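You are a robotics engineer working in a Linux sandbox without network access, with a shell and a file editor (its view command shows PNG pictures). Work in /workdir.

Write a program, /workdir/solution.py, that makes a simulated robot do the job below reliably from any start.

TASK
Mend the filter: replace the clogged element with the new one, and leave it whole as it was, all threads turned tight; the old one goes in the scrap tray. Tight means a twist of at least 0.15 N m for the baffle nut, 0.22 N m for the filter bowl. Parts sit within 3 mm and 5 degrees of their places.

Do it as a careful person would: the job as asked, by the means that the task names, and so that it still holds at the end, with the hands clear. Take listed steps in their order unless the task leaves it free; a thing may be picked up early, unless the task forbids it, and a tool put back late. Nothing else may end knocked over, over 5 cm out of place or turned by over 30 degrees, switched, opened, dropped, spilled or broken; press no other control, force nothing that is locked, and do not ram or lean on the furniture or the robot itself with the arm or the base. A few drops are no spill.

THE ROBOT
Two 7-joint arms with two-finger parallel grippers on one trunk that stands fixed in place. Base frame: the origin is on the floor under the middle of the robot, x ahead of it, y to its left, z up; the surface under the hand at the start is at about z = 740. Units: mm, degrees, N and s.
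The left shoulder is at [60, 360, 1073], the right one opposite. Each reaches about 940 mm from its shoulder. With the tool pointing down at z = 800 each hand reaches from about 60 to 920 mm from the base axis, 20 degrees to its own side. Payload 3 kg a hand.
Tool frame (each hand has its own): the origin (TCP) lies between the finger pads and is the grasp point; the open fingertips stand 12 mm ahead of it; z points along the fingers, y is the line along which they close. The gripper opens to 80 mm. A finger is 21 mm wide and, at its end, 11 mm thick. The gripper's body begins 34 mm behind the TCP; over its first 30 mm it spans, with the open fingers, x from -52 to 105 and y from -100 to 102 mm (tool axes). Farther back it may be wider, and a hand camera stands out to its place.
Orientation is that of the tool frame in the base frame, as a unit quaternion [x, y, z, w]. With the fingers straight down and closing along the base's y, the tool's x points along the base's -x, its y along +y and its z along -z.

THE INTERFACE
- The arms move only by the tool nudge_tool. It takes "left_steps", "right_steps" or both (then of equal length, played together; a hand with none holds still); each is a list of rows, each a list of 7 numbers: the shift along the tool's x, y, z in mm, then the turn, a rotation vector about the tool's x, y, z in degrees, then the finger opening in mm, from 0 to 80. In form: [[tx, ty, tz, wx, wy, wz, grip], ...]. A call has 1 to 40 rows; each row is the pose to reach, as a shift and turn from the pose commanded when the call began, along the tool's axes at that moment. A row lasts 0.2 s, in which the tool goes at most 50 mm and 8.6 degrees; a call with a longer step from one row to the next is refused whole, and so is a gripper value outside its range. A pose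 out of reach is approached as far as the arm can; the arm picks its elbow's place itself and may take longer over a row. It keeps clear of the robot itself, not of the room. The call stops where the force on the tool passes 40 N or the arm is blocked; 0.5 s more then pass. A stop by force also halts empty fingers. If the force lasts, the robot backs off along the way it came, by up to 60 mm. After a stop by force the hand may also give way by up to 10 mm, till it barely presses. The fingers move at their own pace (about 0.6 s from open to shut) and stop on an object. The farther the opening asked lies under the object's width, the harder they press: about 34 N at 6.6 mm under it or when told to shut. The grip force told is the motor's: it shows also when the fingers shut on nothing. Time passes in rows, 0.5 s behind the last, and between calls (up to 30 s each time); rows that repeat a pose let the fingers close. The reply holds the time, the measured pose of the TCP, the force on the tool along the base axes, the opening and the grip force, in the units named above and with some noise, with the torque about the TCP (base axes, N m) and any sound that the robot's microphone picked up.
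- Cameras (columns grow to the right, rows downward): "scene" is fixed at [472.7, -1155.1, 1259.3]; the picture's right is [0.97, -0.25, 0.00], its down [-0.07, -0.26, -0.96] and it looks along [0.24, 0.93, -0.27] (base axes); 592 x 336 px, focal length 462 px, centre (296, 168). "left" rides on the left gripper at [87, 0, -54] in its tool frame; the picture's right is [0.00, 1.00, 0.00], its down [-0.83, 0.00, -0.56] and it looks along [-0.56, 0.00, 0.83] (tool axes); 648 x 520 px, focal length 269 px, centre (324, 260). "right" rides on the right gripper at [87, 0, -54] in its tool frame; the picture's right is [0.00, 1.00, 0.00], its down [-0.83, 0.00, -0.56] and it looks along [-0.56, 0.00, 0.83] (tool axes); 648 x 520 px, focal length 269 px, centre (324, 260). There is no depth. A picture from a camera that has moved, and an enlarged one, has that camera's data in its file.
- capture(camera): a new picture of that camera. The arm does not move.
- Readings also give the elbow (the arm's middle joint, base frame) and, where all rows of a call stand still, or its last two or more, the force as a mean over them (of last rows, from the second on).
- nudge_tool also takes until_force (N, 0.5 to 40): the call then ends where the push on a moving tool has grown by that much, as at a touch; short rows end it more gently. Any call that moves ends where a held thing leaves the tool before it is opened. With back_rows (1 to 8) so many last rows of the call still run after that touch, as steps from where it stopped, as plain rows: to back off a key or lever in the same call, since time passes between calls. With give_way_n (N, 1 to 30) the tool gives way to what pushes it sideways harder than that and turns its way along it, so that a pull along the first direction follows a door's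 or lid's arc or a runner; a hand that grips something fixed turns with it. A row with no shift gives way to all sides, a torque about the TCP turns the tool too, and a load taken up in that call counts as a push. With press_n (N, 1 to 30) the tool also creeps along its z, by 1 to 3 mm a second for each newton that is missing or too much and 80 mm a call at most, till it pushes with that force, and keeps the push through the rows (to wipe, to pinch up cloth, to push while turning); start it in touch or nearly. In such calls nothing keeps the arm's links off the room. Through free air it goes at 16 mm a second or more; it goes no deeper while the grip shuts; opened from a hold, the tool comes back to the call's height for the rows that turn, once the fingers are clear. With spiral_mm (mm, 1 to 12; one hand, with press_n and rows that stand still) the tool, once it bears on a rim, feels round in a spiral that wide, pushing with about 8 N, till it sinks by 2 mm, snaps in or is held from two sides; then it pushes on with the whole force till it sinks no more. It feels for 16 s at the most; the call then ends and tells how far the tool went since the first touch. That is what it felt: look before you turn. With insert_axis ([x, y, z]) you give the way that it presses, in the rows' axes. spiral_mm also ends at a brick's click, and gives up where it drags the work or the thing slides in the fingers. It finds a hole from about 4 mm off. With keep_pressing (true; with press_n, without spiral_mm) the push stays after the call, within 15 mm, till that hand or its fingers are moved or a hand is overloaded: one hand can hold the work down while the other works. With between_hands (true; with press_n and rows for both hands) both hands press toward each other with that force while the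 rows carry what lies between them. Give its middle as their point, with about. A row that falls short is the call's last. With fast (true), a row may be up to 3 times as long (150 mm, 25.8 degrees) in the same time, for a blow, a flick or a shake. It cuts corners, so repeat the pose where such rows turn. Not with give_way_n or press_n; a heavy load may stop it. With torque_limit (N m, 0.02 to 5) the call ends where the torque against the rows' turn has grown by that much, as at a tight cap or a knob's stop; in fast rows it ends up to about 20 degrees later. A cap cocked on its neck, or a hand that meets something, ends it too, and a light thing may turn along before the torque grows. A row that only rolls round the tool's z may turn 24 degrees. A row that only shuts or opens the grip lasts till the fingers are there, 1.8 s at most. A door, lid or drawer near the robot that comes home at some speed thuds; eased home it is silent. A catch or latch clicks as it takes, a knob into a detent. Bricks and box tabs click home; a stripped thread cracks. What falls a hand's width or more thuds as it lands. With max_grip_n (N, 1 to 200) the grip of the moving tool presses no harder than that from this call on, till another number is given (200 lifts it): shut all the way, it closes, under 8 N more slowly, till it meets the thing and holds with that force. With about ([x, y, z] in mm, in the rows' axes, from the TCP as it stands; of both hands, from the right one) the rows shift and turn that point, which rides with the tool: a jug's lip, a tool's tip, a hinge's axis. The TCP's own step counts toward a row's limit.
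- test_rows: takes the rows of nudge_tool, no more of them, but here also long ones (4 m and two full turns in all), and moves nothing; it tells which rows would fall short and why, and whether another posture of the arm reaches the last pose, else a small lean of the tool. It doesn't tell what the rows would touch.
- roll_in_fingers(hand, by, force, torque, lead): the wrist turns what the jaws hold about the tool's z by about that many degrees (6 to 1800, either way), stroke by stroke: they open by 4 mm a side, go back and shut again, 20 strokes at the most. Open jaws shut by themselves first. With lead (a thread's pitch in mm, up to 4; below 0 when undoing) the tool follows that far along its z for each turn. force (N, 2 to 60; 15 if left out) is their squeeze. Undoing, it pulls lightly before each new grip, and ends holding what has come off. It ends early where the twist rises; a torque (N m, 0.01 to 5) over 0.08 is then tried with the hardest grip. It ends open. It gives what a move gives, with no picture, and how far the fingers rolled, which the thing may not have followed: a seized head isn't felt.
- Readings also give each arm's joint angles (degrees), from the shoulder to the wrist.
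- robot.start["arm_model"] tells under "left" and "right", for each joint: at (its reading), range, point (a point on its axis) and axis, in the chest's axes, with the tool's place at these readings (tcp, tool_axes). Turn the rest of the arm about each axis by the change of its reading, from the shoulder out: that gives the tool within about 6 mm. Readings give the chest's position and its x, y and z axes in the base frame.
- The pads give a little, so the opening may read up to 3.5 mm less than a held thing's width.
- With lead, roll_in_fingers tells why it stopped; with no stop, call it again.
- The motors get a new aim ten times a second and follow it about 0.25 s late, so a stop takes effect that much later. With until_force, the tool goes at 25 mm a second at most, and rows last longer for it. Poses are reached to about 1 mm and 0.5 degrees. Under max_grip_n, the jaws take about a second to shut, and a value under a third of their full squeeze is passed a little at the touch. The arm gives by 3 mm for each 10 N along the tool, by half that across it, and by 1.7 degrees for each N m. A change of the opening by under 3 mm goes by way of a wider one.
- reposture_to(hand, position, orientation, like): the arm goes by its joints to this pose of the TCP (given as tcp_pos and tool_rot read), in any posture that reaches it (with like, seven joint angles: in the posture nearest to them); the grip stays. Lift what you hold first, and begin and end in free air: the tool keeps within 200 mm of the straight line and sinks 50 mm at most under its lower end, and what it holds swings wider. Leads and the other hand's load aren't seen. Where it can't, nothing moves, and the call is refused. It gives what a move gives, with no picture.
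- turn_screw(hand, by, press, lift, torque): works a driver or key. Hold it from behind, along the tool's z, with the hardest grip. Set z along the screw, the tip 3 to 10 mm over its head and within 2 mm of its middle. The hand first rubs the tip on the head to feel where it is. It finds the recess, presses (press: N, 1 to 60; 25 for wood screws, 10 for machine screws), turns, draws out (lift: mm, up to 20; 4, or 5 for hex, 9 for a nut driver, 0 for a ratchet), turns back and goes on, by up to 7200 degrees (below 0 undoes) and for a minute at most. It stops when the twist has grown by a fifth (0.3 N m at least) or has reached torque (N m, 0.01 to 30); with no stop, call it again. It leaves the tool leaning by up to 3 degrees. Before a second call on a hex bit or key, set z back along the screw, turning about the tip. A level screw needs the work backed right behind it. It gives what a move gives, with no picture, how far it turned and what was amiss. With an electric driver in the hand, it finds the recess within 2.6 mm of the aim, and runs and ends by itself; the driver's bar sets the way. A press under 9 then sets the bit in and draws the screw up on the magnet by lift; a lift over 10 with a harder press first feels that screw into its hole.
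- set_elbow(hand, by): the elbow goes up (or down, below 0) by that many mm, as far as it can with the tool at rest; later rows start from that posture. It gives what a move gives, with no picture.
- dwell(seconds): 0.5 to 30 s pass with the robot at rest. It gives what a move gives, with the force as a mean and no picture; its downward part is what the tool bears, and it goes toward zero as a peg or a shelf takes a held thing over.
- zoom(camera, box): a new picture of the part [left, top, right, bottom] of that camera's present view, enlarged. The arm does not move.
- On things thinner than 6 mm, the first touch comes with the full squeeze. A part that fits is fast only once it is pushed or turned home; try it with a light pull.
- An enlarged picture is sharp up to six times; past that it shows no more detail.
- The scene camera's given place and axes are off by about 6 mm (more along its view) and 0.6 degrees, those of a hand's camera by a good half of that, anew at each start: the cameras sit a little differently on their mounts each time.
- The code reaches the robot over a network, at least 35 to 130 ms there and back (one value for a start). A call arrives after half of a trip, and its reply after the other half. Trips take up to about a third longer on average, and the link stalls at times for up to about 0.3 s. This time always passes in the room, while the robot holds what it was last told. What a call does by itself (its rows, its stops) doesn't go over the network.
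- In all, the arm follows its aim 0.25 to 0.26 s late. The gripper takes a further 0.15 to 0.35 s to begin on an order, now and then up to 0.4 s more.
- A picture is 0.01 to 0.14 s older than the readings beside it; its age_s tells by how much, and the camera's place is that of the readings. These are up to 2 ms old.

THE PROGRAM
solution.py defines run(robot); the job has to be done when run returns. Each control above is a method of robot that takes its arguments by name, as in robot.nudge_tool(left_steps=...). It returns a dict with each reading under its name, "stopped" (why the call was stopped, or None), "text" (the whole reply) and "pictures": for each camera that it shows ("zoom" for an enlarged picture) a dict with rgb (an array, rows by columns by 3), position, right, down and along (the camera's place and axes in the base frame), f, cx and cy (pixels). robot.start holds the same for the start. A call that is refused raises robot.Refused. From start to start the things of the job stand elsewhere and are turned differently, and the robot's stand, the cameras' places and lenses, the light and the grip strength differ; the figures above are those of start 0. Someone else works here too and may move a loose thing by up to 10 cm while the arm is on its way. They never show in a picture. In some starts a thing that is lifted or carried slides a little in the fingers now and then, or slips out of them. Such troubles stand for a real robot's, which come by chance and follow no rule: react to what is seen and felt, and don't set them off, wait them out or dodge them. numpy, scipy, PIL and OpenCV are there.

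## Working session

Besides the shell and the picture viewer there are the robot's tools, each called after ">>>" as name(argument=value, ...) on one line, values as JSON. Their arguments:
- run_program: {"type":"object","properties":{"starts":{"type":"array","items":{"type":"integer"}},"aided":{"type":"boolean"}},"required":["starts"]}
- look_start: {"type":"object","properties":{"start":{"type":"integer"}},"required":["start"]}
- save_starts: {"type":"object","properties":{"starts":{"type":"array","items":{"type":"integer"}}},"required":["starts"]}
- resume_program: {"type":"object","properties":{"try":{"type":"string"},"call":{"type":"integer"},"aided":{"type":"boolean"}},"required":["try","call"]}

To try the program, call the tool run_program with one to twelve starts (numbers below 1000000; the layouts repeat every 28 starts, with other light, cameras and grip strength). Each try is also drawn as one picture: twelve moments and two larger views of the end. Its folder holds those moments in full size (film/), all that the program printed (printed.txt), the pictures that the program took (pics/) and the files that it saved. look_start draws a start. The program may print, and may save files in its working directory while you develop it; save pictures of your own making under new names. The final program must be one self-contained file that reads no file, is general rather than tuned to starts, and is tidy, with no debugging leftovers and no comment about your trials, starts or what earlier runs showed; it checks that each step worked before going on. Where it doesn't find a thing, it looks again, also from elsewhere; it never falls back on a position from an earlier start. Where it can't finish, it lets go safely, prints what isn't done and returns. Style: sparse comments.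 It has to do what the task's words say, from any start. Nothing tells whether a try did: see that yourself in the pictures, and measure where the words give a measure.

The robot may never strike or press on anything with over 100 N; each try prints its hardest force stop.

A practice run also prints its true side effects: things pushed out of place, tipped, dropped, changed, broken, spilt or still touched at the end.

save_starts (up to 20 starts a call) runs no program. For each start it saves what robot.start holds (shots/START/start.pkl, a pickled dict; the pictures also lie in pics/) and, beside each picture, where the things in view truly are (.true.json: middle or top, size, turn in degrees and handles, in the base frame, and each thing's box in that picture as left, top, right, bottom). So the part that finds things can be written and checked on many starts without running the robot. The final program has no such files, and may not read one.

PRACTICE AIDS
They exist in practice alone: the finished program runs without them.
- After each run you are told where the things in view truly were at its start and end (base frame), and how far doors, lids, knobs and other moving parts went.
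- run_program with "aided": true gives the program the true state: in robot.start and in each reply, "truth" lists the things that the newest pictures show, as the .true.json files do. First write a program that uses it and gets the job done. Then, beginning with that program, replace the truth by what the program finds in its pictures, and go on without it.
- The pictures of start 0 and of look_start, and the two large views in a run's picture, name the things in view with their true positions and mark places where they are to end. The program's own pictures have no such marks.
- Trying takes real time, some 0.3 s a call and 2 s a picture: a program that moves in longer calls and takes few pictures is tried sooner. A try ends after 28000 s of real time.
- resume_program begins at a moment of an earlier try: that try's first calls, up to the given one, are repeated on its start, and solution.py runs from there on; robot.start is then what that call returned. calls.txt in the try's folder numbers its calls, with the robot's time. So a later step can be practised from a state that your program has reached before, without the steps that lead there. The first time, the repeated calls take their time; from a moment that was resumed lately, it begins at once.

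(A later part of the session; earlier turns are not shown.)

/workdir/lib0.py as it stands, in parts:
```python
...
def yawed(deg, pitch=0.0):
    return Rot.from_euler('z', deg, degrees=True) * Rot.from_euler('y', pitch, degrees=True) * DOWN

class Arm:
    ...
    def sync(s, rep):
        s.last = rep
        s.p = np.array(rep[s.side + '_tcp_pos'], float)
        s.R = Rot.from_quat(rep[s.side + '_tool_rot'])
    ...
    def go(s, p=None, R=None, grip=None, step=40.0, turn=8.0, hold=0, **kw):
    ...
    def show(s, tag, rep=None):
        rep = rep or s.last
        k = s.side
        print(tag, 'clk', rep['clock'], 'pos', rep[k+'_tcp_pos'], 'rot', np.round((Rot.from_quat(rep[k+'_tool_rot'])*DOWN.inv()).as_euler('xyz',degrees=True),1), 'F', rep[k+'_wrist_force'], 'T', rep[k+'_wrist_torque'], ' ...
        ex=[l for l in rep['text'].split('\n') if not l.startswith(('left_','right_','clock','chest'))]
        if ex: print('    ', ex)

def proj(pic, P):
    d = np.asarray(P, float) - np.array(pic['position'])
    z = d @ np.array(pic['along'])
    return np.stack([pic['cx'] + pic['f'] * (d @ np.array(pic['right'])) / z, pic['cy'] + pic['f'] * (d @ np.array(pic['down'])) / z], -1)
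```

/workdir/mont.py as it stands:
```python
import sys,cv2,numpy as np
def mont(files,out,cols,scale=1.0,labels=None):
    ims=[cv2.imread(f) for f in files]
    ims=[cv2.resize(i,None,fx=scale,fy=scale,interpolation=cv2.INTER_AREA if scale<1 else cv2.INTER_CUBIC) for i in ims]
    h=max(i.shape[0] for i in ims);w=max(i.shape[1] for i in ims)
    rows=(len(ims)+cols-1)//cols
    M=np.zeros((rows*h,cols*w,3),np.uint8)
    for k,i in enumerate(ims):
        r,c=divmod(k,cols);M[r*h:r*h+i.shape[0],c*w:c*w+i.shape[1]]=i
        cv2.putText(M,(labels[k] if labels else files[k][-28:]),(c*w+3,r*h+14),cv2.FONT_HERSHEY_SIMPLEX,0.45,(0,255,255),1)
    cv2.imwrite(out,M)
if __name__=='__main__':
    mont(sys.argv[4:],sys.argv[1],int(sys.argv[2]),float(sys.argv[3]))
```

>>> run_program(starts=[1], aided=true)

```text
start 1: the program ran to its end; ended at 9 s after 15 calls; force stops 0; side effects: none; picture: runs/003_start1/film.png
truly, at the start (base frame, mm): new element middle [701.0, -2.0, 758.0], turned -149.0 degrees; baffle nut middle [730.0, -90.0, 852.0], turned -90.0 degrees; filter bowl middle [730.0, -90.0, 847.0], turned -90.0 degrees; bowl guard middle [730.0, -90.0, 834.0], turned -90.0 degrees; clogged element middle [730.0, -90.0, 824.0], turned -90.0 degrees; flt scrap top [830.0, 100.0, 744.0], turned -90.0 degrees; black barrel middle [802.0, -473.0, 809.0], turned 0.0 degrees; spares block middle [820.0, -270.0, 751.0], turned -90.0 degrees; scrap tray middle [830.0, 100.0, 755.0], turned -90.0 degrees; front cap middle [689.0, -485.0, 766.0], turned -90.0 degrees
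truly, at the end (base frame, mm): new element middle [701.0, -2.0, 758.0], turned -149.0 degrees; baffle nut middle [730.0, -90.0, 852.0], turned -90.0 degrees; filter bowl middle [730.0, -90.0, 847.0], turned -90.0 degrees; bowl guard middle [730.0, -90.0, 834.0], turned -90.0 degrees; clogged element middle [730.0, -90.0, 824.0], turned -90.0 degrees; flt scrap top [830.0, 100.0, 744.0], turned -90.0 degrees; spares block middle [820.0, -270.0, 751.0], turned -90.0 degrees; scrap tray middle [830.0, 100.0, 755.0], turned -90.0 degrees; leaflet middle [1029.0, -127.0, 873.0], turned -89.0 degrees; black barrel middle [802.0, -473.0, 809.0], turned 0.0 degrees; front cap middle [689.0, -485.0, 766.0], turned -90.0 degrees
ze': [70.0, 70.0, 23.0], 'yaw': -90.0, 'tilt': 0, 'foot_top_z': [740.0, 763.0]}, {'name': 'scrap tray', 'centre': [830.0, 100.0, 755.0], 'size': [130.0, 100.0, 30.0], 'yaw': -90.0, 'tilt': 0, 'foot_top_z': [740.0, 770.0]}, {'name': 'front cap', 'centre': [689.0, -485.0, 766.0], 'size': [56.0, 69.0, 28.0], 'yaw': -90.0, 'tilt': 0, 'foot_top_z': [752.0, 780.0]}]
['Refused', 'start']
L clk 2.1 pos [501.7, 348.8, 1080.3] rot [-0.2 -0.1 -0.1] F [0.2, 0.2, -0.5] T [0.05, 0.04, -0.05] w 80.1 gf 0.1 J [8.2, -19.1, -6.4, 137.6, -2.2, 61.3, 3.2] stop None
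     ["left joints allow a turn about the tool's z of: [260.0, -120.0]"]
clock: 2.1
left_tcp_pos: [501.7, 348.8, 1080.3]
left_tool_rot: [0.001, 1.0, -0.002, 0.001]
left_wrist_force: [0.2, 0.2, -0.5]
left_wrist_torque: [0.05, 0.04, -0.05]
left_grip_width: 80.1
left_gripper_force: 0.1
left_joint angles: [8.2, -19.1, -6.4, 137.6, -2.2, 61.3, 3.2]
left_elbow: [36.8, 374.5, 1399.4]
right_tcp_pos: [643.4, -257.3, 1122.4]
right_tool_rot: [0.0, 1.0, 0.0, 0.0]
right_wrist_force: [-0.7, 0.2, 0.7]
right_wrist_torque: [-0.01, -0.01, 0.01]
right_grip_width: 79.8
right_gripper_force: 0.0
right_joint angles: [5.0, 6.0, 5.3, 103.3, -0.6, 70.8, 10.5]
right_elbow: [174.8, -340.9, 1378.5]
left joints allow a turn about the tool's z of: [260.0, -120.0]
chest position: [0.2, -0.0, 1073.7]
chest axes: [[1.0, 0.0001, -0.0001], [-0.0001, 1.0, 0.0001], [0.0001, -0.0001, 1.0]] dict_keys([])
a clk 4.0 pos [638.5, -88.4, 960.2] rot [  0.4 -40.   -0.2] F [-0.1, 0.6, 0.0] T [-0.01, 0.01, -0.03] w 79.8 gf 0.0 J [38.2, 16.7, -17.1, 122.9, -69.9, 10.3, 89.7] stop None
     ["right joints allow a turn about the tool's z of: [30.0, -300.0]"]
taken
321.323465210974 176.69999956178034
2.89 times; it has an f, cx and cy of its own {'position': array([537.6, -89.7, 944.9]), 'right': array([-0.0056,  1.    ,  0.0042]), 'down': array([ 0.2733, -0.0025,  0.962 ]), 'along': array([ 0.962 ,  0.0065, -0.2733]), 'f': 778.4, 'cx': 332.7, 'cy': 502.7, 'age_s': 0.025, 'rgb': (520, 648, 3)}
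b clk 6.0 pos [799.3, -89.0, 1031.5] rot [ -0.  -25.1   0.1] F [0.3, -0.6, 1.0] T [0.03, 0.0, -0.02] w 79.8 gf 0.1 J [16.0, 34.5, 6.8, 82.6, -19.1, 40.9, 32.7] stop None
     ["right joints allow a turn about the tool's z of: [120.0, -260.0]"]
c clk 8.2 pos [730.2, -89.2, 941.1] rot [0.1 0.1 0.3] F [0.5, 0.9, 0.6] T [-0.02, -0.03, 0.01] w 79.8 gf 0.0 J [12.8, 39.1, 12.0, 81.4, -8.6, 60.3, 26.2] stop None
     ["right joints allow a turn about the tool's z of: [100.0, -250.0]"]
```

```bash
cd /workdir; ls -R runs/003_start1; cat runs/003_start1/calls.txt; head -c 3000 runs/003_start1/printed.txt
```

```text
runs/003_start1:
calls.txt
film
film.png
pics
printed.txt
solution.py

runs/003_start1/film:
00_0s.png
01_0s.png
02_0s.png
03_6s.png
04_6s.png
05_6s.png
06_6s.png
07_6s.png
08_6s.png
09_9s.png
10_9s.png
11_9s.png

runs/003_start1/pics:
000_left.json
000_left.png
000_right.json
000_right.png
000_scene.json
000_scene.png
001_zoom.json
001_zoom.png
002_zoom.json
002_zoom.png
005_right.json
005_right.png
006_zoom.json
006_zoom.png
009_right.json
009_right.png
010_zoom.json
010_zoom.png
011_zoom.json
011_zoom.png
012_zoom.json
012_zoom.png
013_zoom.json
013_zoom.png
015_right.json
015_right.png
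016_zoom.json
016_zoom.png
1 0.3 s zoom
2 0.4 s zoom
3 2.1 s nudge_tool
4 4.0 s nudge_tool
5 4.1 s capture
6 4.2 s zoom
7 6.0 s nudge_tool
8 6.2 s capture
9 6.3 s zoom
10 6.5 s zoom
11 6.6 s zoom
12 6.7 s zoom
13 8.2 s nudge_tool
14 8.3 s capture
15 8.4 s zoom
dict_keys(['stopped', 'text', 'clock', 'left_tcp_pos', 'left_tool_rot', 'left_wrist_force', 'left_wrist_torque', 'left_grip_width', 'left_gripper_force', 'left_joint angles', 'left_elbow', 'right_tcp_pos', 'right_tool_rot', 'right_wrist_force', 'right_wrist_torque', 'right_grip_width', 'right_gripper_force', 'right_joint angles', 'right_elbow', 'chest position', 'chest axes', 'truth', 'pictures', 'arm_model'])
{'left': {'at': [17.65, -2.82, 5.05, 125.14, 0.29, 57.66, 22.54], 'range': [[-164.0, 164.0], [-99.0, 99.0], [-164.0, 164.0], [6.0, 174.0], [-164.0, 164.0], [-33.0, 179.0], [-209.0, 119.0]], 'point': [[60.0, 360.0, 0.0], [60.0, 360.0, 0.0], [45.2, 364.7, 315.6], [121.2, 332.9, 319.7], [461.5, 191.2, 184.0], [461.5, 191.2, 184.0], [542.8, 157.5, 77.0]], 'axis': [[0.0, 0.0, -1.0], [0.3032, 0.9529, 0.0], [0.0468, -0.0149, -0.9988], [0.3858, 0.9226, 0.0043], [-0.7804, 0.3239, 0.5349], [0.3833, 0.9236, 0.0001], [-0.0001, 0.0, 1.0]], 'slides': [False, False, False, False, False, False, False], 'tcp': [542.8, 157.5, -23.0], 'tool_axes': [[-1.0, 0.0, -0.0001], [0.0, 1.0, 0.0], [0.0001, 0.0, -1.0]]}, 'right': {'at': [5.02, 5.97, 5.28, 103.31, -0.58, 70.74, 10.47], 'range': [[-164.0, 164.0], [-99.0, 99.0], [-164.0, 164.0], [6.0, 174.0], [-164.0, 164.0], [-33.0, 179.0], [-209.0, 119.0]], 'point': [[60.0, -360.0, 0.0], [60.0, -360.0, 0.0], [92.7, -357.1, 314.3], [173.5, -342.4, 305.7], [556.9, -272.4, 257.0], [556.9, -272.4, 257.0], [643.4, -256.4, 150.0]], 'axis': [[0.0, 0.0, 1.0], [-0.0875, 0.9962, 0.0], [0.1036, 0.0091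, 0.9946], [-0.1784, 0.9839, 0.0096], [0.9283, 0.1715, -0.3298], [-0.1817, 0.9834, 0.0], [0.0, 0.0, -1.0]], 'slides': [False, False, False, False, False, False, False], 'tcp': [643.4, -256.4, 50.0], 'tool_axes': [[-1.0, 0.0, 0.0], [0.0, 1.0, 0.0], [0.0, 0.0, -1.0]]}}
[{'name': 'new element', 'centre': [701.0, -2.0, 758.0], 'size': [27.0, 27.0, 36.0], 'yaw': -149.0, 'tilt': 0, 'foot_top_z': [740.0, 776.0]}, {'name': 'baffle nut', 'centre': [730.0, -90.0, 852.0], 'size': [33.0, 33.0, 19.0], 'yaw': -90.0, 'tilt': 0, 'foot_top_z': [842.0, 861.0]}, {'name': 'filter bowl', 'centre': [730.0, -90.0, 847.0], 'size': [48.0, 48.0, 102.0], 'yaw': -90.0, 'tilt': 0, 'foot_top_z': [796.0, 898.0]}, {'name': 'bowl guard', 'centre': [730.0, -90.0, 834.0], 'size': [57.0, 57.0, 76.0], 'yaw': -90.0, 'tilt': 0, 'foot_top_z': [796.0, 872.0]}, {'name': 'clogged element', 'centre': [730.0, -90.0, 824.0], 'size': [27.0, 27.0, 36.0], 'yaw': -90.0, 'tilt': 0, 'foot_top_z': [806.0, 842.0]}, {'name': 'flt scrap', 'top': [830.0, 100.0, 744.0], 'size': [122.0, 92.0], 'yaw': -90.0}, {'name': 'black barrel', 'centre': [802.0, -473.0, 809.0], 'size': [47.0, 47.0, 118.0], 'yaw': 0.0, 'tilt': 0, 'foot_top_z': [750.0, 868.0]}, {'name': 'spares block', 'centre': [820.0, -270.0, 751.0], 'size': [70.0, 70.0, 23.0], 'yaw': -90.0, 'tilt': 0, 'foot_top_z': [740.0, 763.0]}, {'name': 'scrap tray', 'centre': [830.0, 100.0, 755.0], 'size': [130.0, 100.0, 30.0], 'yaw': -90.0, 'tilt': 
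```

```bash
cd /workdir; P=runs/003_start1/pics; python3 mont.py /tmp/a.png 3 1 $P/001_zoom.png $P/002_zoom.png $P/005_right.png $P/006_zoom.png $P/015_right.png $P/016_zoom.png;  python3 mont.py /tmp/b.png 3 1 $P/009_right.png $P/01[0-3]_zoom.png
```

```text
(no output)
```

View /tmp/a.png

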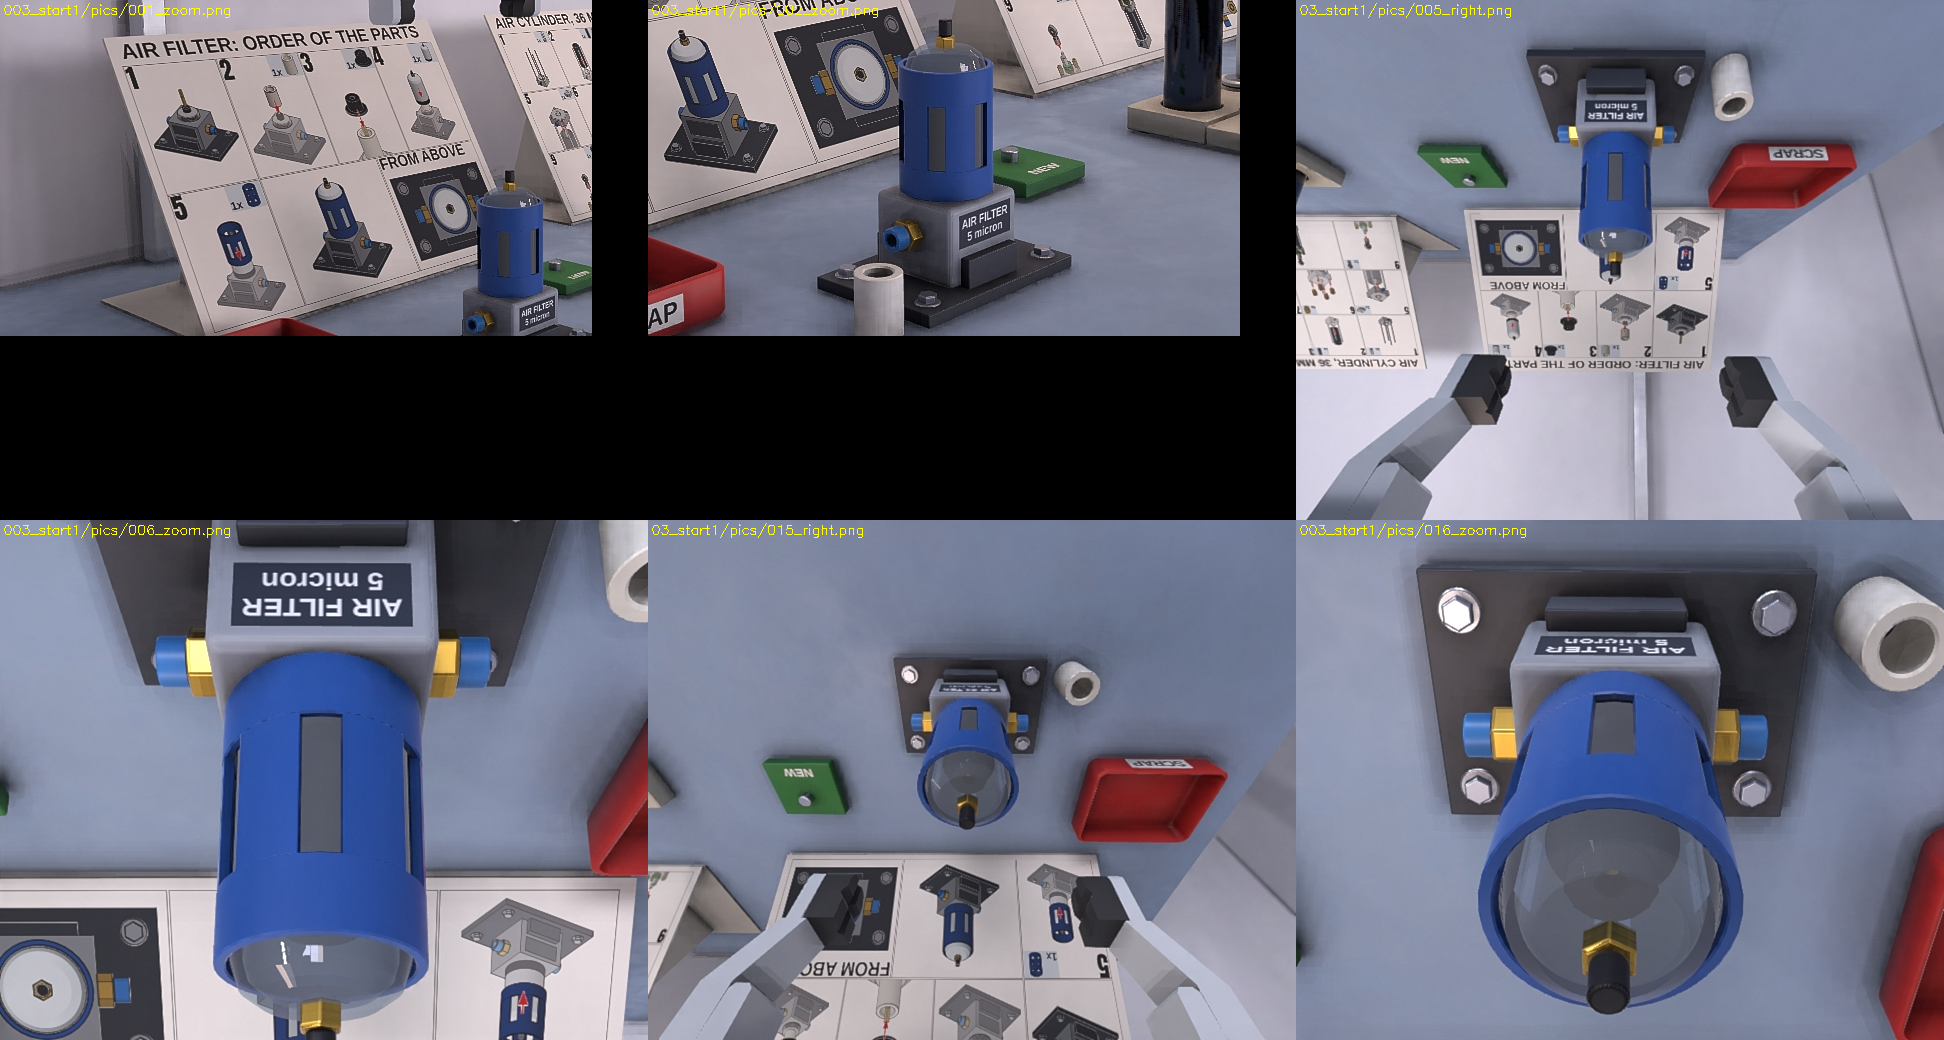

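View /tmp/b.png

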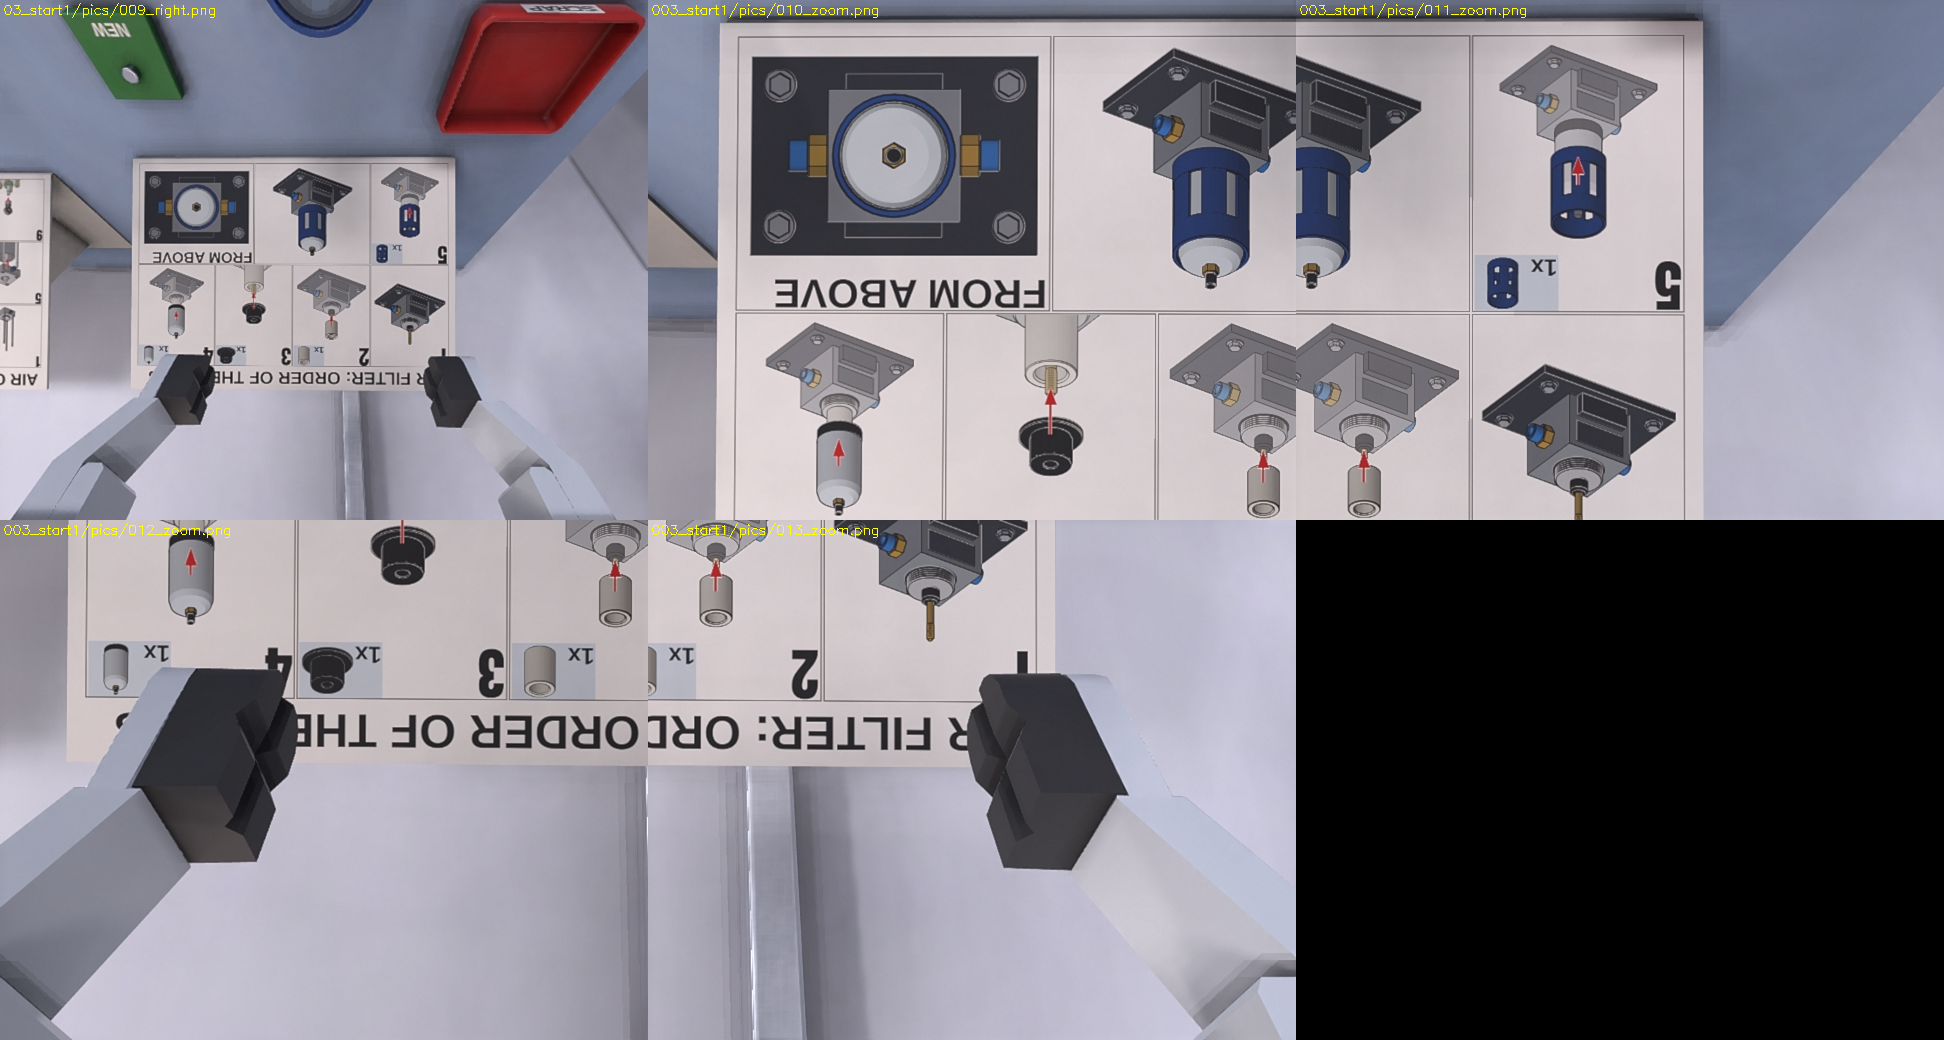

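```bash
cd /workdir; cat >> lib0.py <<'E'

def truth(rep, names=('bowl guard','filter bowl','baffle nut','clogged element','new element')):
    for t in rep.get('truth') or []:
        if t['name'] in names: print('      T', t['name'], t['centre'], 'yaw', t['yaw'], 'tilt', t['tilt'])

def peek(robot, side, P, half=80, tr=True):
    rep = robot.capture(camera=side)
    pic = rep['pictures'][side]
    u, v = proj(pic, P)
    H, W = pic['rgb'].shape[:2]
    u = np.clip(u, half*W/H, W-half*W/H); v = np.clip(v, half, H-half)
    rep2 = robot.zoom(camera=side, box=[int(u-half*W/H), int(v-half), int(u+half*W/H), int(v+half)])
    if tr: truth(rep)
    return rep
E
cat > e2.py <<'E'
def run(robot):
    R = Arm(robot, 'right'); L = Arm(robot, 'left')
    F=np.array([730,-90.])
    L.go([500,350,1080])
    R.go([*F,940], yawed(0)); R.show('above')
    R.go([*F,867], step=15, hold=2); R.show('down')
    R.go(grip=0, max_grip_n=20, hold=3); R.show('grip')
    peek(robot,'right',[*F,860],110)
    R.go([*F,880], step=4, hold=2); R.show('lift1')
    R.go([*F,985], step=15, hold=2); R.show('lift2')
    peek(robot,'scene',[*F,880],80)
    R.go([650,-300,985]); R.go([650,-300,830]); R.show('over')
    R.go([650,-300,800], step=3, until_force=4); R.show('set')
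    R.go(grip=80,hold=2); R.go([650,-300,940]); 
    R.go([*F,940]); peek(robot,'right',[*F,850],80)
    R.go([*F,867], step=15, hold=2); R.show('down')
    rep=robot.roll_in_fingers(hand='right', by=-180, force=30, lead=-2.0); R.sync(rep); R.show('roll')
    peek(robot,'scene',[*F,840],50)
    rep=robot.roll_in_fingers(hand='right', by=-360, force=30, lead=-2.0); R.sync(rep); R.show('roll')
    peek(robot,'scene',[*F,840],50)
E
cat lib0.py e2.py > solution.py
```

```text
(no output)
```

>>> run_program(starts=[1], aided=true)

```text
start 1: the program ran to its end; ended at 82 s after 25 calls; force stops 0; side effects: none; picture: runs/004_start1/film.png
truly, at the start (base frame, mm): new element middle [701.0, -2.0, 758.0], turned -149.0 degrees; baffle nut middle [730.0, -90.0, 852.0], turned -90.0 degrees; filter bowl middle [730.0, -90.0, 847.0], turned -90.0 degrees; bowl guard middle [730.0, -90.0, 834.0], turned -90.0 degrees; clogged element middle [730.0, -90.0, 824.0], turned -90.0 degrees; flt scrap top [830.0, 100.0, 744.0], turned -90.0 degrees; black barrel middle [802.0, -473.0, 809.0], turned 0.0 degrees; spares block middle [820.0, -270.0, 751.0], turned -90.0 degrees; scrap tray middle [830.0, 100.0, 755.0], turned -90.0 degrees; front cap middle [689.0, -485.0, 766.0], turned -90.0 degrees
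truly, at the end (base frame, mm): new element middle [701.0, -2.0, 758.0], turned -149.0 degrees; baffle nut middle [730.0, -90.0, 852.0], turned -90.0 degrees; filter bowl middle [730.0, -90.0, 850.0], turned 90.0 degrees; bowl guard middle [650.0, -299.0, 778.0], turned -90.0 degrees; clogged element middle [730.0, -90.0, 824.0], turned -90.0 degrees; flt scrap top [830.0, 100.0, 744.0], turned -90.0 degrees; spares block middle [820.0, -270.0, 751.0], turned -90.0 degrees; scrap tray middle [830.0, 100.0, 755.0], turned -90.0 degrees; leaflet middle [1029.0, -127.0, 873.0], turned -89.0 degrees; black barrel middle [802.0, -473.0, 809.0], turned 0.0 degrees; front cap middle [689.0, -485.0, 766.0], turned -90.0 degrees; barrel board middle [740.0, -510.0, 752.0], turned -90.0 degrees
 -90.0 tilt 0
      T clogged element [730.0, -90.0, 824.0] yaw -90.0 tilt 0
over clk 17.4 pos [650.8, -298.1, 831.1] rot [ 0.  -0.1 -0.1] F [0.5, 1.0, -0.4] T [-0.01, -0.04, 0.0] w 56.6 gf 17.7 J [2.9, 28.7, 3.1, 117.4, -2.7, 33.9, 7.9] stop None
     ["right joints allow a turn about the tool's z of: [150.0, -250.0]"]
set clk 19.8 pos [650.0, -299.5, 810.6] rot [-0.1 -0.  -0.1] F [0.0, -0.2, 0.4] T [-0.03, -0.05, -0.01] w 56.6 gf 18.2 J [3.0, 31.0, 2.8, 117.3, -2.9, 31.7, 7.9] stop stopped in row 9 (right hand): the force on the tool changed by as much as was asked; the commanded pose now lies on the row's line, as far along as the tool got
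     ["right joints allow a turn about the tool's z of: [150.0, -250.0]", "stopped in row 9 (right hand): the force on the tool changed by as much as was asked; the commanded pose now lies on the row's line, as far along as the tool got"]
      T new element [701.0, -2.0, 758.0] yaw -149.0 tilt 0
      T baffle nut [730.0, -90.0, 852.0] yaw -90.0 tilt 0
      T filter bowl [730.0, -90.0, 847.0] yaw -90.0 tilt 0
      T bowl guard [650.0, -299.0, 778.0] yaw -90.0 tilt 0
      T clogged element [730.0, -90.0, 824.0] yaw -90.0 tilt 0
down clk 27.0 pos [731.2, -91.8, 867.9] rot [-0.2 -0.1  0. ] F [0.6, 0.2, 0.5] T [0.01, 0.01, 0.02] w 79.9 gf 0.1 J [17.0, 44.1, 6.3, 83.4, -5.6, 52.8, 25.0] stop None
     ["right joints allow a turn about the tool's z of: [110.0, -250.0]"]
roll clk 47.1 pos [729.8, -89.8, 869.9] rot [-1.00e-01 -0.00e+00  1.79e+02] F [0.1, -0.2, 0.4] T [0.05, -0.02, -0.01] w 70.8 gf 0.1 J [-5.0, 50.8, 36.2, 81.8, -32.6, 58.0, -140.6] stop None
     ['fingers rolled: -180.0', 'strokes: 3']
      T new element [701.0, -2.0, 758.0] yaw -149.0 tilt 0
      T baffle nut [730.0, -90.0, 852.0] yaw -90.0 tilt 0
      T filter bowl [730.0, -90.0, 849.0] yaw 90.0 tilt 0
      T bowl guard [650.0, -299.0, 778.0] yaw -90.0 tilt 0
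      T clogged element [730.0, -90.0, 824.0] yaw -90.0 tilt 0
roll clk 82.1 pos [730.3, -88.6, 871.7] rot [ 0.000e+00 -1.000e-01  1.789e+02] F [-0.4, -0.6, -0.3] T [0.0, -0.01, -0.03] w 71.1 gf 0.1 J [-3.1, 49.7, 33.5, 81.9, -29.8, 57.6, -141.7] stop None
     ['fingers rolled: -360.0', 'strokes: 3']
      T new element [701.0, -2.0, 758.0] yaw -149.0 tilt 0
      T baffle nut [730.0, -90.0, 852.0] yaw -90.0 tilt 0
      T filter bowl [730.0, -90.0, 850.0] yaw 90.0 tilt 0
      T bowl guard [650.0, -299.0, 778.0] yaw -90.0 tilt 0
      T clogged element [730.0, -90.0, 824.0] yaw -90.0 tilt 0
```

```bash
cd /workdir; head -22 runs/004_start1/printed.txt | cut -c1-260; cat runs/004_start1/calls.txt | tr '\n' ';'; P=runs/004_start1/pics; ls $P/*zoom.png; python3 mont.py /tmp/a.png 3 1 $P/*zoom.png
```

```text
above clk 4.6 pos [729.6, -89.2, 941.3] rot [-0.1  0.   0. ] F [1.1, 0.3, 0.0] T [-0.02, -0.01, -0.01] w 79.8 gf 0.0 J [16.1, 38.8, 7.9, 81.5, -5.8, 60.2, 25.2] stop None
     ["right joints allow a turn about the tool's z of: [100.0, -250.0]"]
down clk 6.6 pos [729.1, -87.8, 867.4] rot [0. 0. 0.] F [-0.1, 0.3, -0.4] T [-0.04, 0.02, -0.03] w 79.8 gf 0.0 J [16.4, 44.5, 7.2, 83.1, -6.4, 52.8, 25.5] stop None
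     ["right joints allow a turn about the tool's z of: [110.0, -250.0]"]
grip clk 9.3 pos [731.2, -89.0, 867.1] rot [-0.1 -0.  -0.1] F [-1.6, -3.5, 1.4] T [0.03, -0.04, 0.02] w 56.6 gf 17.9 J [16.4, 44.4, 7.2, 83.2, -6.4, 52.8, 25.5] stop None
     ["right joints allow a turn about the tool's z of: [110.0, -250.0]"]
      T new element [701.0, -2.0, 758.0] yaw -149.0 tilt 0
      T baffle nut [730.0, -90.0, 852.0] yaw -90.0 tilt 0
      T filter bowl [730.0, -90.0, 847.0] yaw -90.0 tilt 0
      T bowl guard [730.0, -90.0, 834.0] yaw -90.0 tilt 0
      T clogged element [730.0, -90.0, 824.0] yaw -90.0 tilt 0
lift1 clk 11.4 pos [729.9, -88.4, 880.5] rot [-0.1 -0.  -0.1] F [0.5, 0.6, -1.3] T [0.03, 0.05, 0.03] w 56.6 gf 18.0 J [16.4, 43.4, 7.3, 83.1, -6.2, 54.0, 25.5] stop None
     ["right joints allow a turn about the tool's z of: [110.0, -250.0]", 'heard: pop']
lift2 clk 13.8 pos [730.5, -90.4, 986.1] rot [-0.1 -0.  -0.1] F [-0.6, 0.0, -0.6] T [-0.03, 0.02, 0.0] w 56.6 gf 18.1 J [16.1, 36.2, 7.8, 79.0, -5.1, 65.2, 24.7] stop None
     ["right joints allow a turn about the tool's z of: [100.0, -250.0]"]
      T new element [701.0, -2.0, 758.0] yaw -149.0 tilt 0
      T baffle nut [730.0, -90.0, 852.0] yaw -90.0 tilt 0
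      T filter bowl [730.0, -90.0, 847.0] yaw -90.0 tilt 0
      T bowl guard [731.0, -90.0, 953.0] yaw -90.0 tilt 0
      T clogged element [730.0, -90.0, 824.0] yaw -90.0 tilt 0
over clk 17.4 pos [650.8, -298.1, 831.1] rot [ 0.  -0.1 -0.1] F [0.5, 1.0, -0.4] T [-0.01, -0.04, 0.0] w 56.6 gf 17.7 J [2.9, 28.7, 3.1, 117.4, -2.7, 33.9, 7.9] stop None
     ["right joints allow a turn about the tool's z of: [150.0, -250.0]"]
1 2.6 s nudge_tool;2 4.6 s nudge_tool;3 6.6 s nudge_tool;4 9.3 s nudge_tool;5 9.4 s capture;6 9.6 s zoom;7 11.4 s nudge_tool;8 13.8 s nudge_tool;9 14.0 s capture;10 14.1 s zoom;11 15.9 s nudge_tool;12 17.4 s nudge_tool;13 19.8 s nudge_tool;14 21.4 s nudge_tool;15 22.8 s nudge_tool;16 24.7 s nudge_tool;17 24.8 s capture;18 24.9 s zoom;19 27.0 s nudge_tool;20 47.1 s roll_in_fingers;21 47.2 s capture;22 47.3 s zoom;23 82.1 s roll_in_fingers;24 82.2 s capture;25 82.3 s zoom;runs/004_start1/pics/007_zoom.png
runs/004_start1/pics/012_zoom.png
runs/004_start1/pics/021_zoom.png
runs/004_start1/pics/027_zoom.png
runs/004_start1/pics/031_zoom.png
```

View /tmp/a.png

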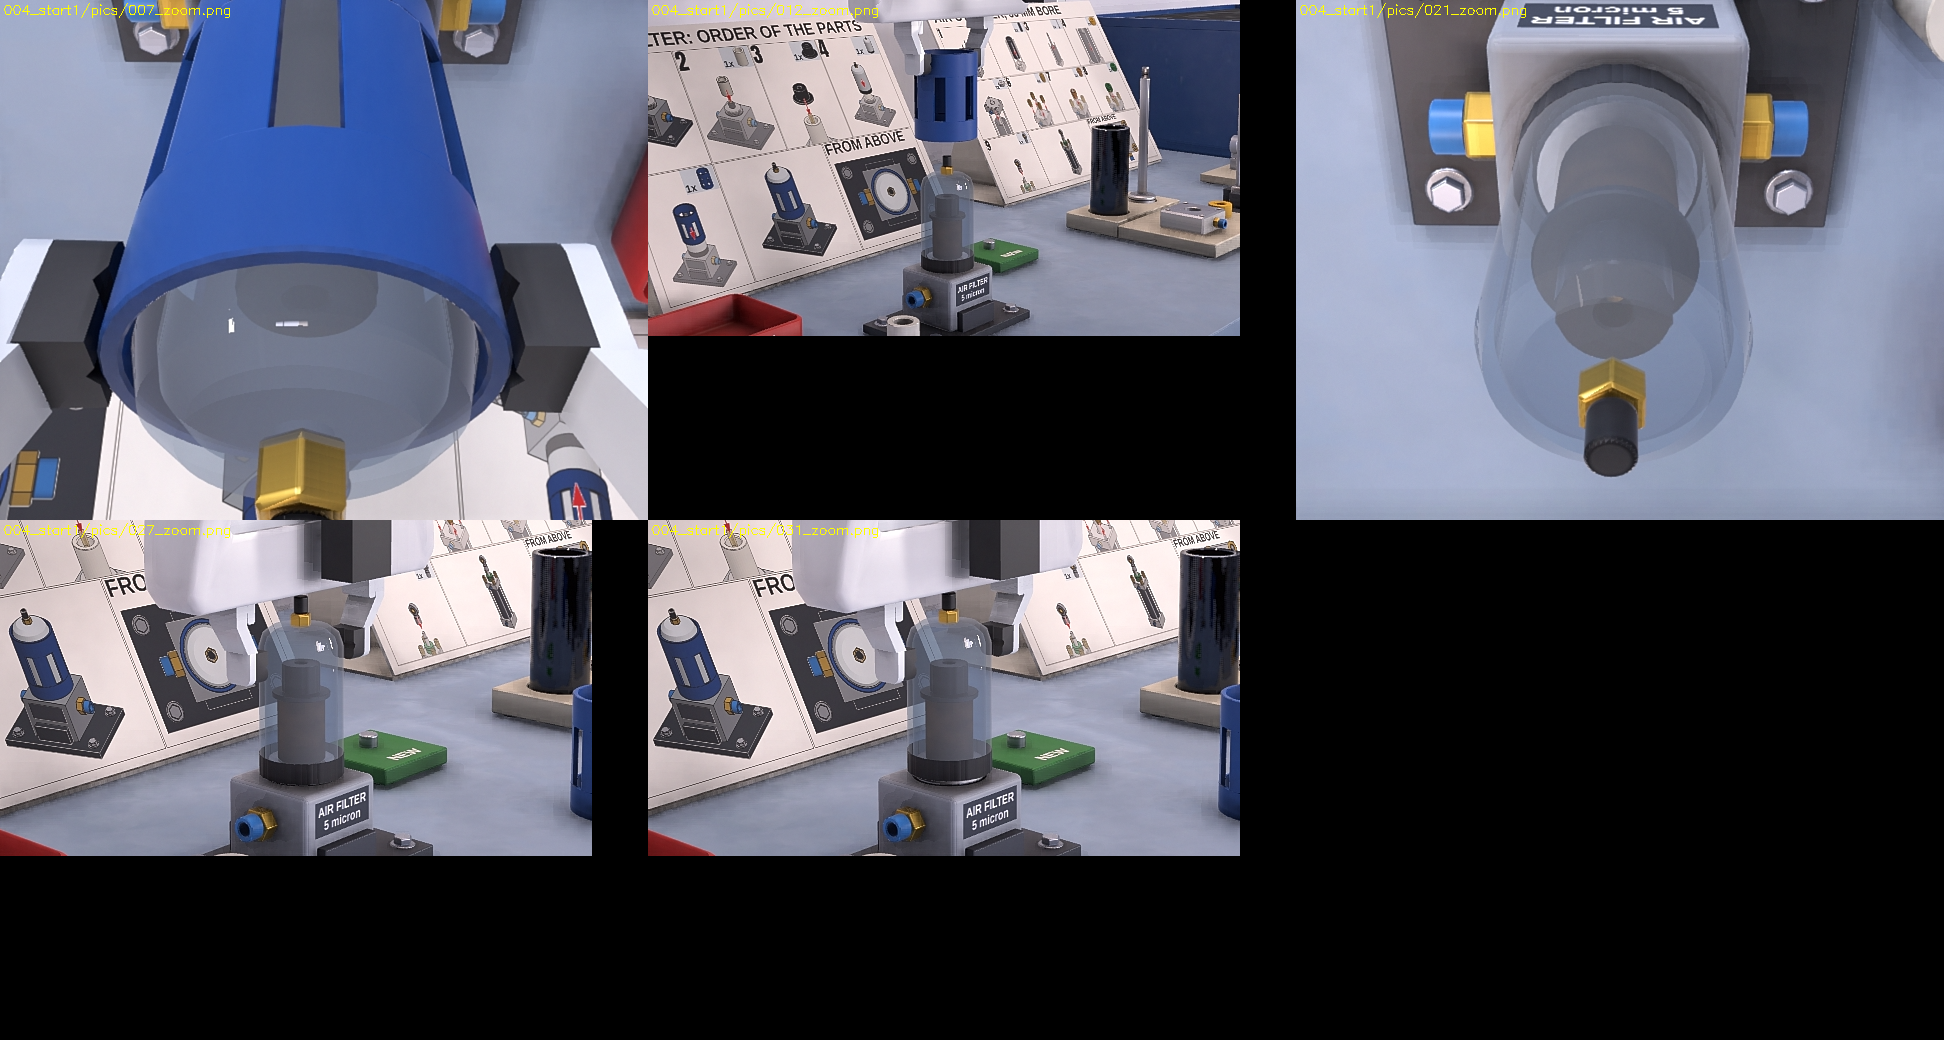

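```bash
cd /workdir; sed -i "s/if not l.startswith(('left_','right_','clock','chest'))/if not l.startswith(('left','right','clock','chest','stopped'))/; s/'stop', rep\['stopped'\])/'stop', (rep['stopped'] or '')[:110])/" lib0.py
cat > e3.py <<'E'
def run(robot):
    R = Arm(robot, 'right'); L = Arm(robot, 'left'); R.grip=70
    F=np.array([730,-90.])
    ps=[];
    for i in range(12):
        rep=robot.dwell(seconds=0.5); ps.append(rep['right_tcp_pos']+rep['left_tcp_pos']+rep['right_wrist_force']+rep['right_wrist_torque']+list(np.degrees((Rot.from_quat(rep['right_tool_rot'])*R.R.inv()).as_rotvec()))+rep['right_joint angles'])
    np.set_printoptions(precision=2,suppress=True,linewidth=200)
    print(np.mean(ps,0)); print(np.std(ps,0)); print(rep['text']); print(list(rep.keys()))
    rep=robot.roll_in_fingers(hand='right', by=-1440, force=30, lead=-2.0); R.sync(rep); R.show('roll'); print(list(rep.keys()))
    peek(robot,'scene',[*F,840],50)
    R.grip=0
    R.go(R.p+[0,0,10],step=3,until_force=8,max_grip_n=20); R.show('lift')
    R.go([*F,975],step=15); R.show('lift')
    peek(robot,'scene',[*F,870],70)
    R.go(R=yawed(0)); R.show('turn')
    peek(robot,'right',[*F,830],50)
    R.go([650,-215,975]); R.go([650,-215,830]); R.show('over')
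    R.go([650,-215,800], step=3, until_force=3); R.show('set')
    R.go(grip=80,hold=2); R.go([650,-215,940]); 
    R.go([*F,900]); peek(robot,'right',[*F,840],70)
    R.go([*F,861],grip=50, step=15, hold=2); R.show('down')
    rep=robot.roll_in_fingers(hand='right', by=-1800, force=30, lead=-1.0); R.sync(rep); R.show('roll')
    peek(robot,'scene',[*F,840],40)
E
cat lib0.py e3.py > solution.py
```

```text
(no output)
```

>>> resume_program(try="004_start1", call=23, aided=true)

```text
start 1: the program ran to its end; ended at 240 s after 34 calls; force stops 0; side effects: none; picture: runs/005_start1/film.png
truly, at the start (base frame, mm): new element middle [701.0, -2.0, 758.0], turned -149.0 degrees; baffle nut middle [730.0, -90.0, 852.0], turned -90.0 degrees; filter bowl middle [730.0, -90.0, 847.0], turned -90.0 degrees; bowl guard middle [730.0, -90.0, 834.0], turned -90.0 degrees; clogged element middle [730.0, -90.0, 824.0], turned -90.0 degrees; flt scrap top [830.0, 100.0, 744.0], turned -90.0 degrees; black barrel middle [802.0, -473.0, 809.0], turned 0.0 degrees; spares block middle [820.0, -270.0, 751.0], turned -90.0 degrees; scrap tray middle [830.0, 100.0, 755.0], turned -90.0 degrees; front cap middle [689.0, -485.0, 766.0], turned -90.0 degrees
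truly, at the end (base frame, mm): new element middle [701.0, -2.0, 758.0], turned -149.0 degrees; baffle nut middle [730.0, -90.0, 854.0], turned 76.0 degrees; filter bowl middle [618.0, 7.0, 791.0], turned -8.0 degrees; bowl guard middle [651.0, -299.0, 778.0], turned -90.0 degrees; clogged element middle [730.0, -90.0, 824.0], turned -90.0 degrees; flt scrap top [830.0, 100.0, 744.0], turned -90.0 degrees; spares block middle [820.0, -270.0, 751.0], turned -90.0 degrees; scrap tray middle [830.0, 100.0, 755.0], turned -90.0 degrees; leaflet middle [1029.0, -127.0, 873.0], turned -89.0 degrees; black barrel middle [802.0, -473.0, 809.0], turned 0.0 degrees; front cap middle [689.0, -485.0, 766.0], turned -90.0 degrees; barrel board middle [740.0, -510.0, 752.0], turned -90.0 degrees
 [0.4, 0.1, -0.8] T [0.05, -0.01, -0.04] w 47.0 gf 19.1 J [-7.4, 50.6, 40.2, 81.2, -34.6, 61.2, -191.0] stop 
lift clk 148.8 pos [730.7, -91.0, 975.2] rot [  -0.3   -0.4 -129.7] F [0.0, 1.0, -1.1] T [0.0, 0.01, 0.02] w 47.0 gf 19.1 J [-8.5, 44.7, 43.1, 78.3, -30.8, 69.3, -193.0] stop 
      T new element [701.0, -2.0, 758.0] yaw -149.0 tilt 0
      T baffle nut [730.0, -90.0, 852.0] yaw -90.0 tilt 0
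      T filter bowl [730.0, -91.0, 954.0] yaw -39.0 tilt 1
      T bowl guard [651.0, -299.0, 778.0] yaw -90.0 tilt 0
      T clogged element [730.0, -90.0, 824.0] yaw -90.0 tilt 0
turn clk 151.0 pos [730.3, -91.7, 976.7] rot [  0.   -0.2 -99.3] F [0.8, -0.6, -1.0] T [-0.01, 0.0, -0.02] w 47.0 gf 18.6 J [-23.0, 85.8, 99.9, 74.8, -88.5, 100.8, -208.4] stop 
      T new element [701.0, -2.0, 758.0] yaw -149.0 tilt 0
      T baffle nut [730.0, -90.0, 852.0] yaw -90.0 tilt 0
      T filter bowl [730.0, -92.0, 955.0] yaw -8.0 tilt 0
      T bowl guard [651.0, -299.0, 778.0] yaw -90.0 tilt 0
      T clogged element [730.0, -90.0, 824.0] yaw -90.0 tilt 0
over clk 154.2 pos [618.6, 5.6, 831.8] rot [ -0.2   0.1 -99.3] F [0.3, 0.5, 0.2] T [-0.01, -0.07, 0.03] w 47.0 gf 18.9 J [-22.6, 83.8, 80.8, 93.7, -84.2, 80.5, -190.6] stop 
set clk 156.4 pos [619.5, 8.1, 812.7] rot [ -0.1   0.1 -99.3] F [0.4, 0.0, 0.0] T [0.0, -0.01, 0.0] w 47.0 gf 18.8 J [-21.7, 84.6, 79.0, 92.9, -84.9, 78.9, -190.6] stop stopped in row 8 (right hand): the force on the tool changed by as much as was asked; the commanded pose now l
      T new element [701.0, -2.0, 758.0] yaw -149.0 tilt 0
      T baffle nut [730.0, -90.0, 852.0] yaw -90.0 tilt 0
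      T filter bowl [618.0, 7.0, 791.0] yaw -8.0 tilt 0
      T bowl guard [651.0, -299.0, 778.0] yaw -90.0 tilt 0
      T clogged element [730.0, -90.0, 824.0] yaw -90.0 tilt 0
down clk 164.3 pos [729.2, -91.0, 860.2] rot [ -0.2   0.1 -99.2] F [0.1, -0.2, 0.3] T [0.03, -0.04, 0.0] w 50.4 gf 0.1 J [-24.5, 82.4, 81.1, 78.4, -80.6, 82.9, -208.1] stop 
roll clk 239.6 pos [730.0, -89.9, 862.9] rot [   0.4    0.2 -119.5] F [-0.7, -0.5, 0.9] T [0.03, 0.0, -0.02] w 33.1 gf 0.1 J [-12.0, 56.6, 47.2, 81.2, -44.4, 61.3, -196.9] stop 
     ['fingers rolled: -880.0', 'strokes: 6']
      T new element [701.0, -2.0, 758.0] yaw -149.0 tilt 0
      T baffle nut [730.0, -90.0, 854.0] yaw 76.0 tilt 0
      T filter bowl [618.0, 7.0, 791.0] yaw -8.0 tilt 0
      T bowl guard [651.0, -299.0, 778.0] yaw -90.0 tilt 0
      T clogged element [730.0, -90.0, 824.0] yaw -90.0 tilt 0
```

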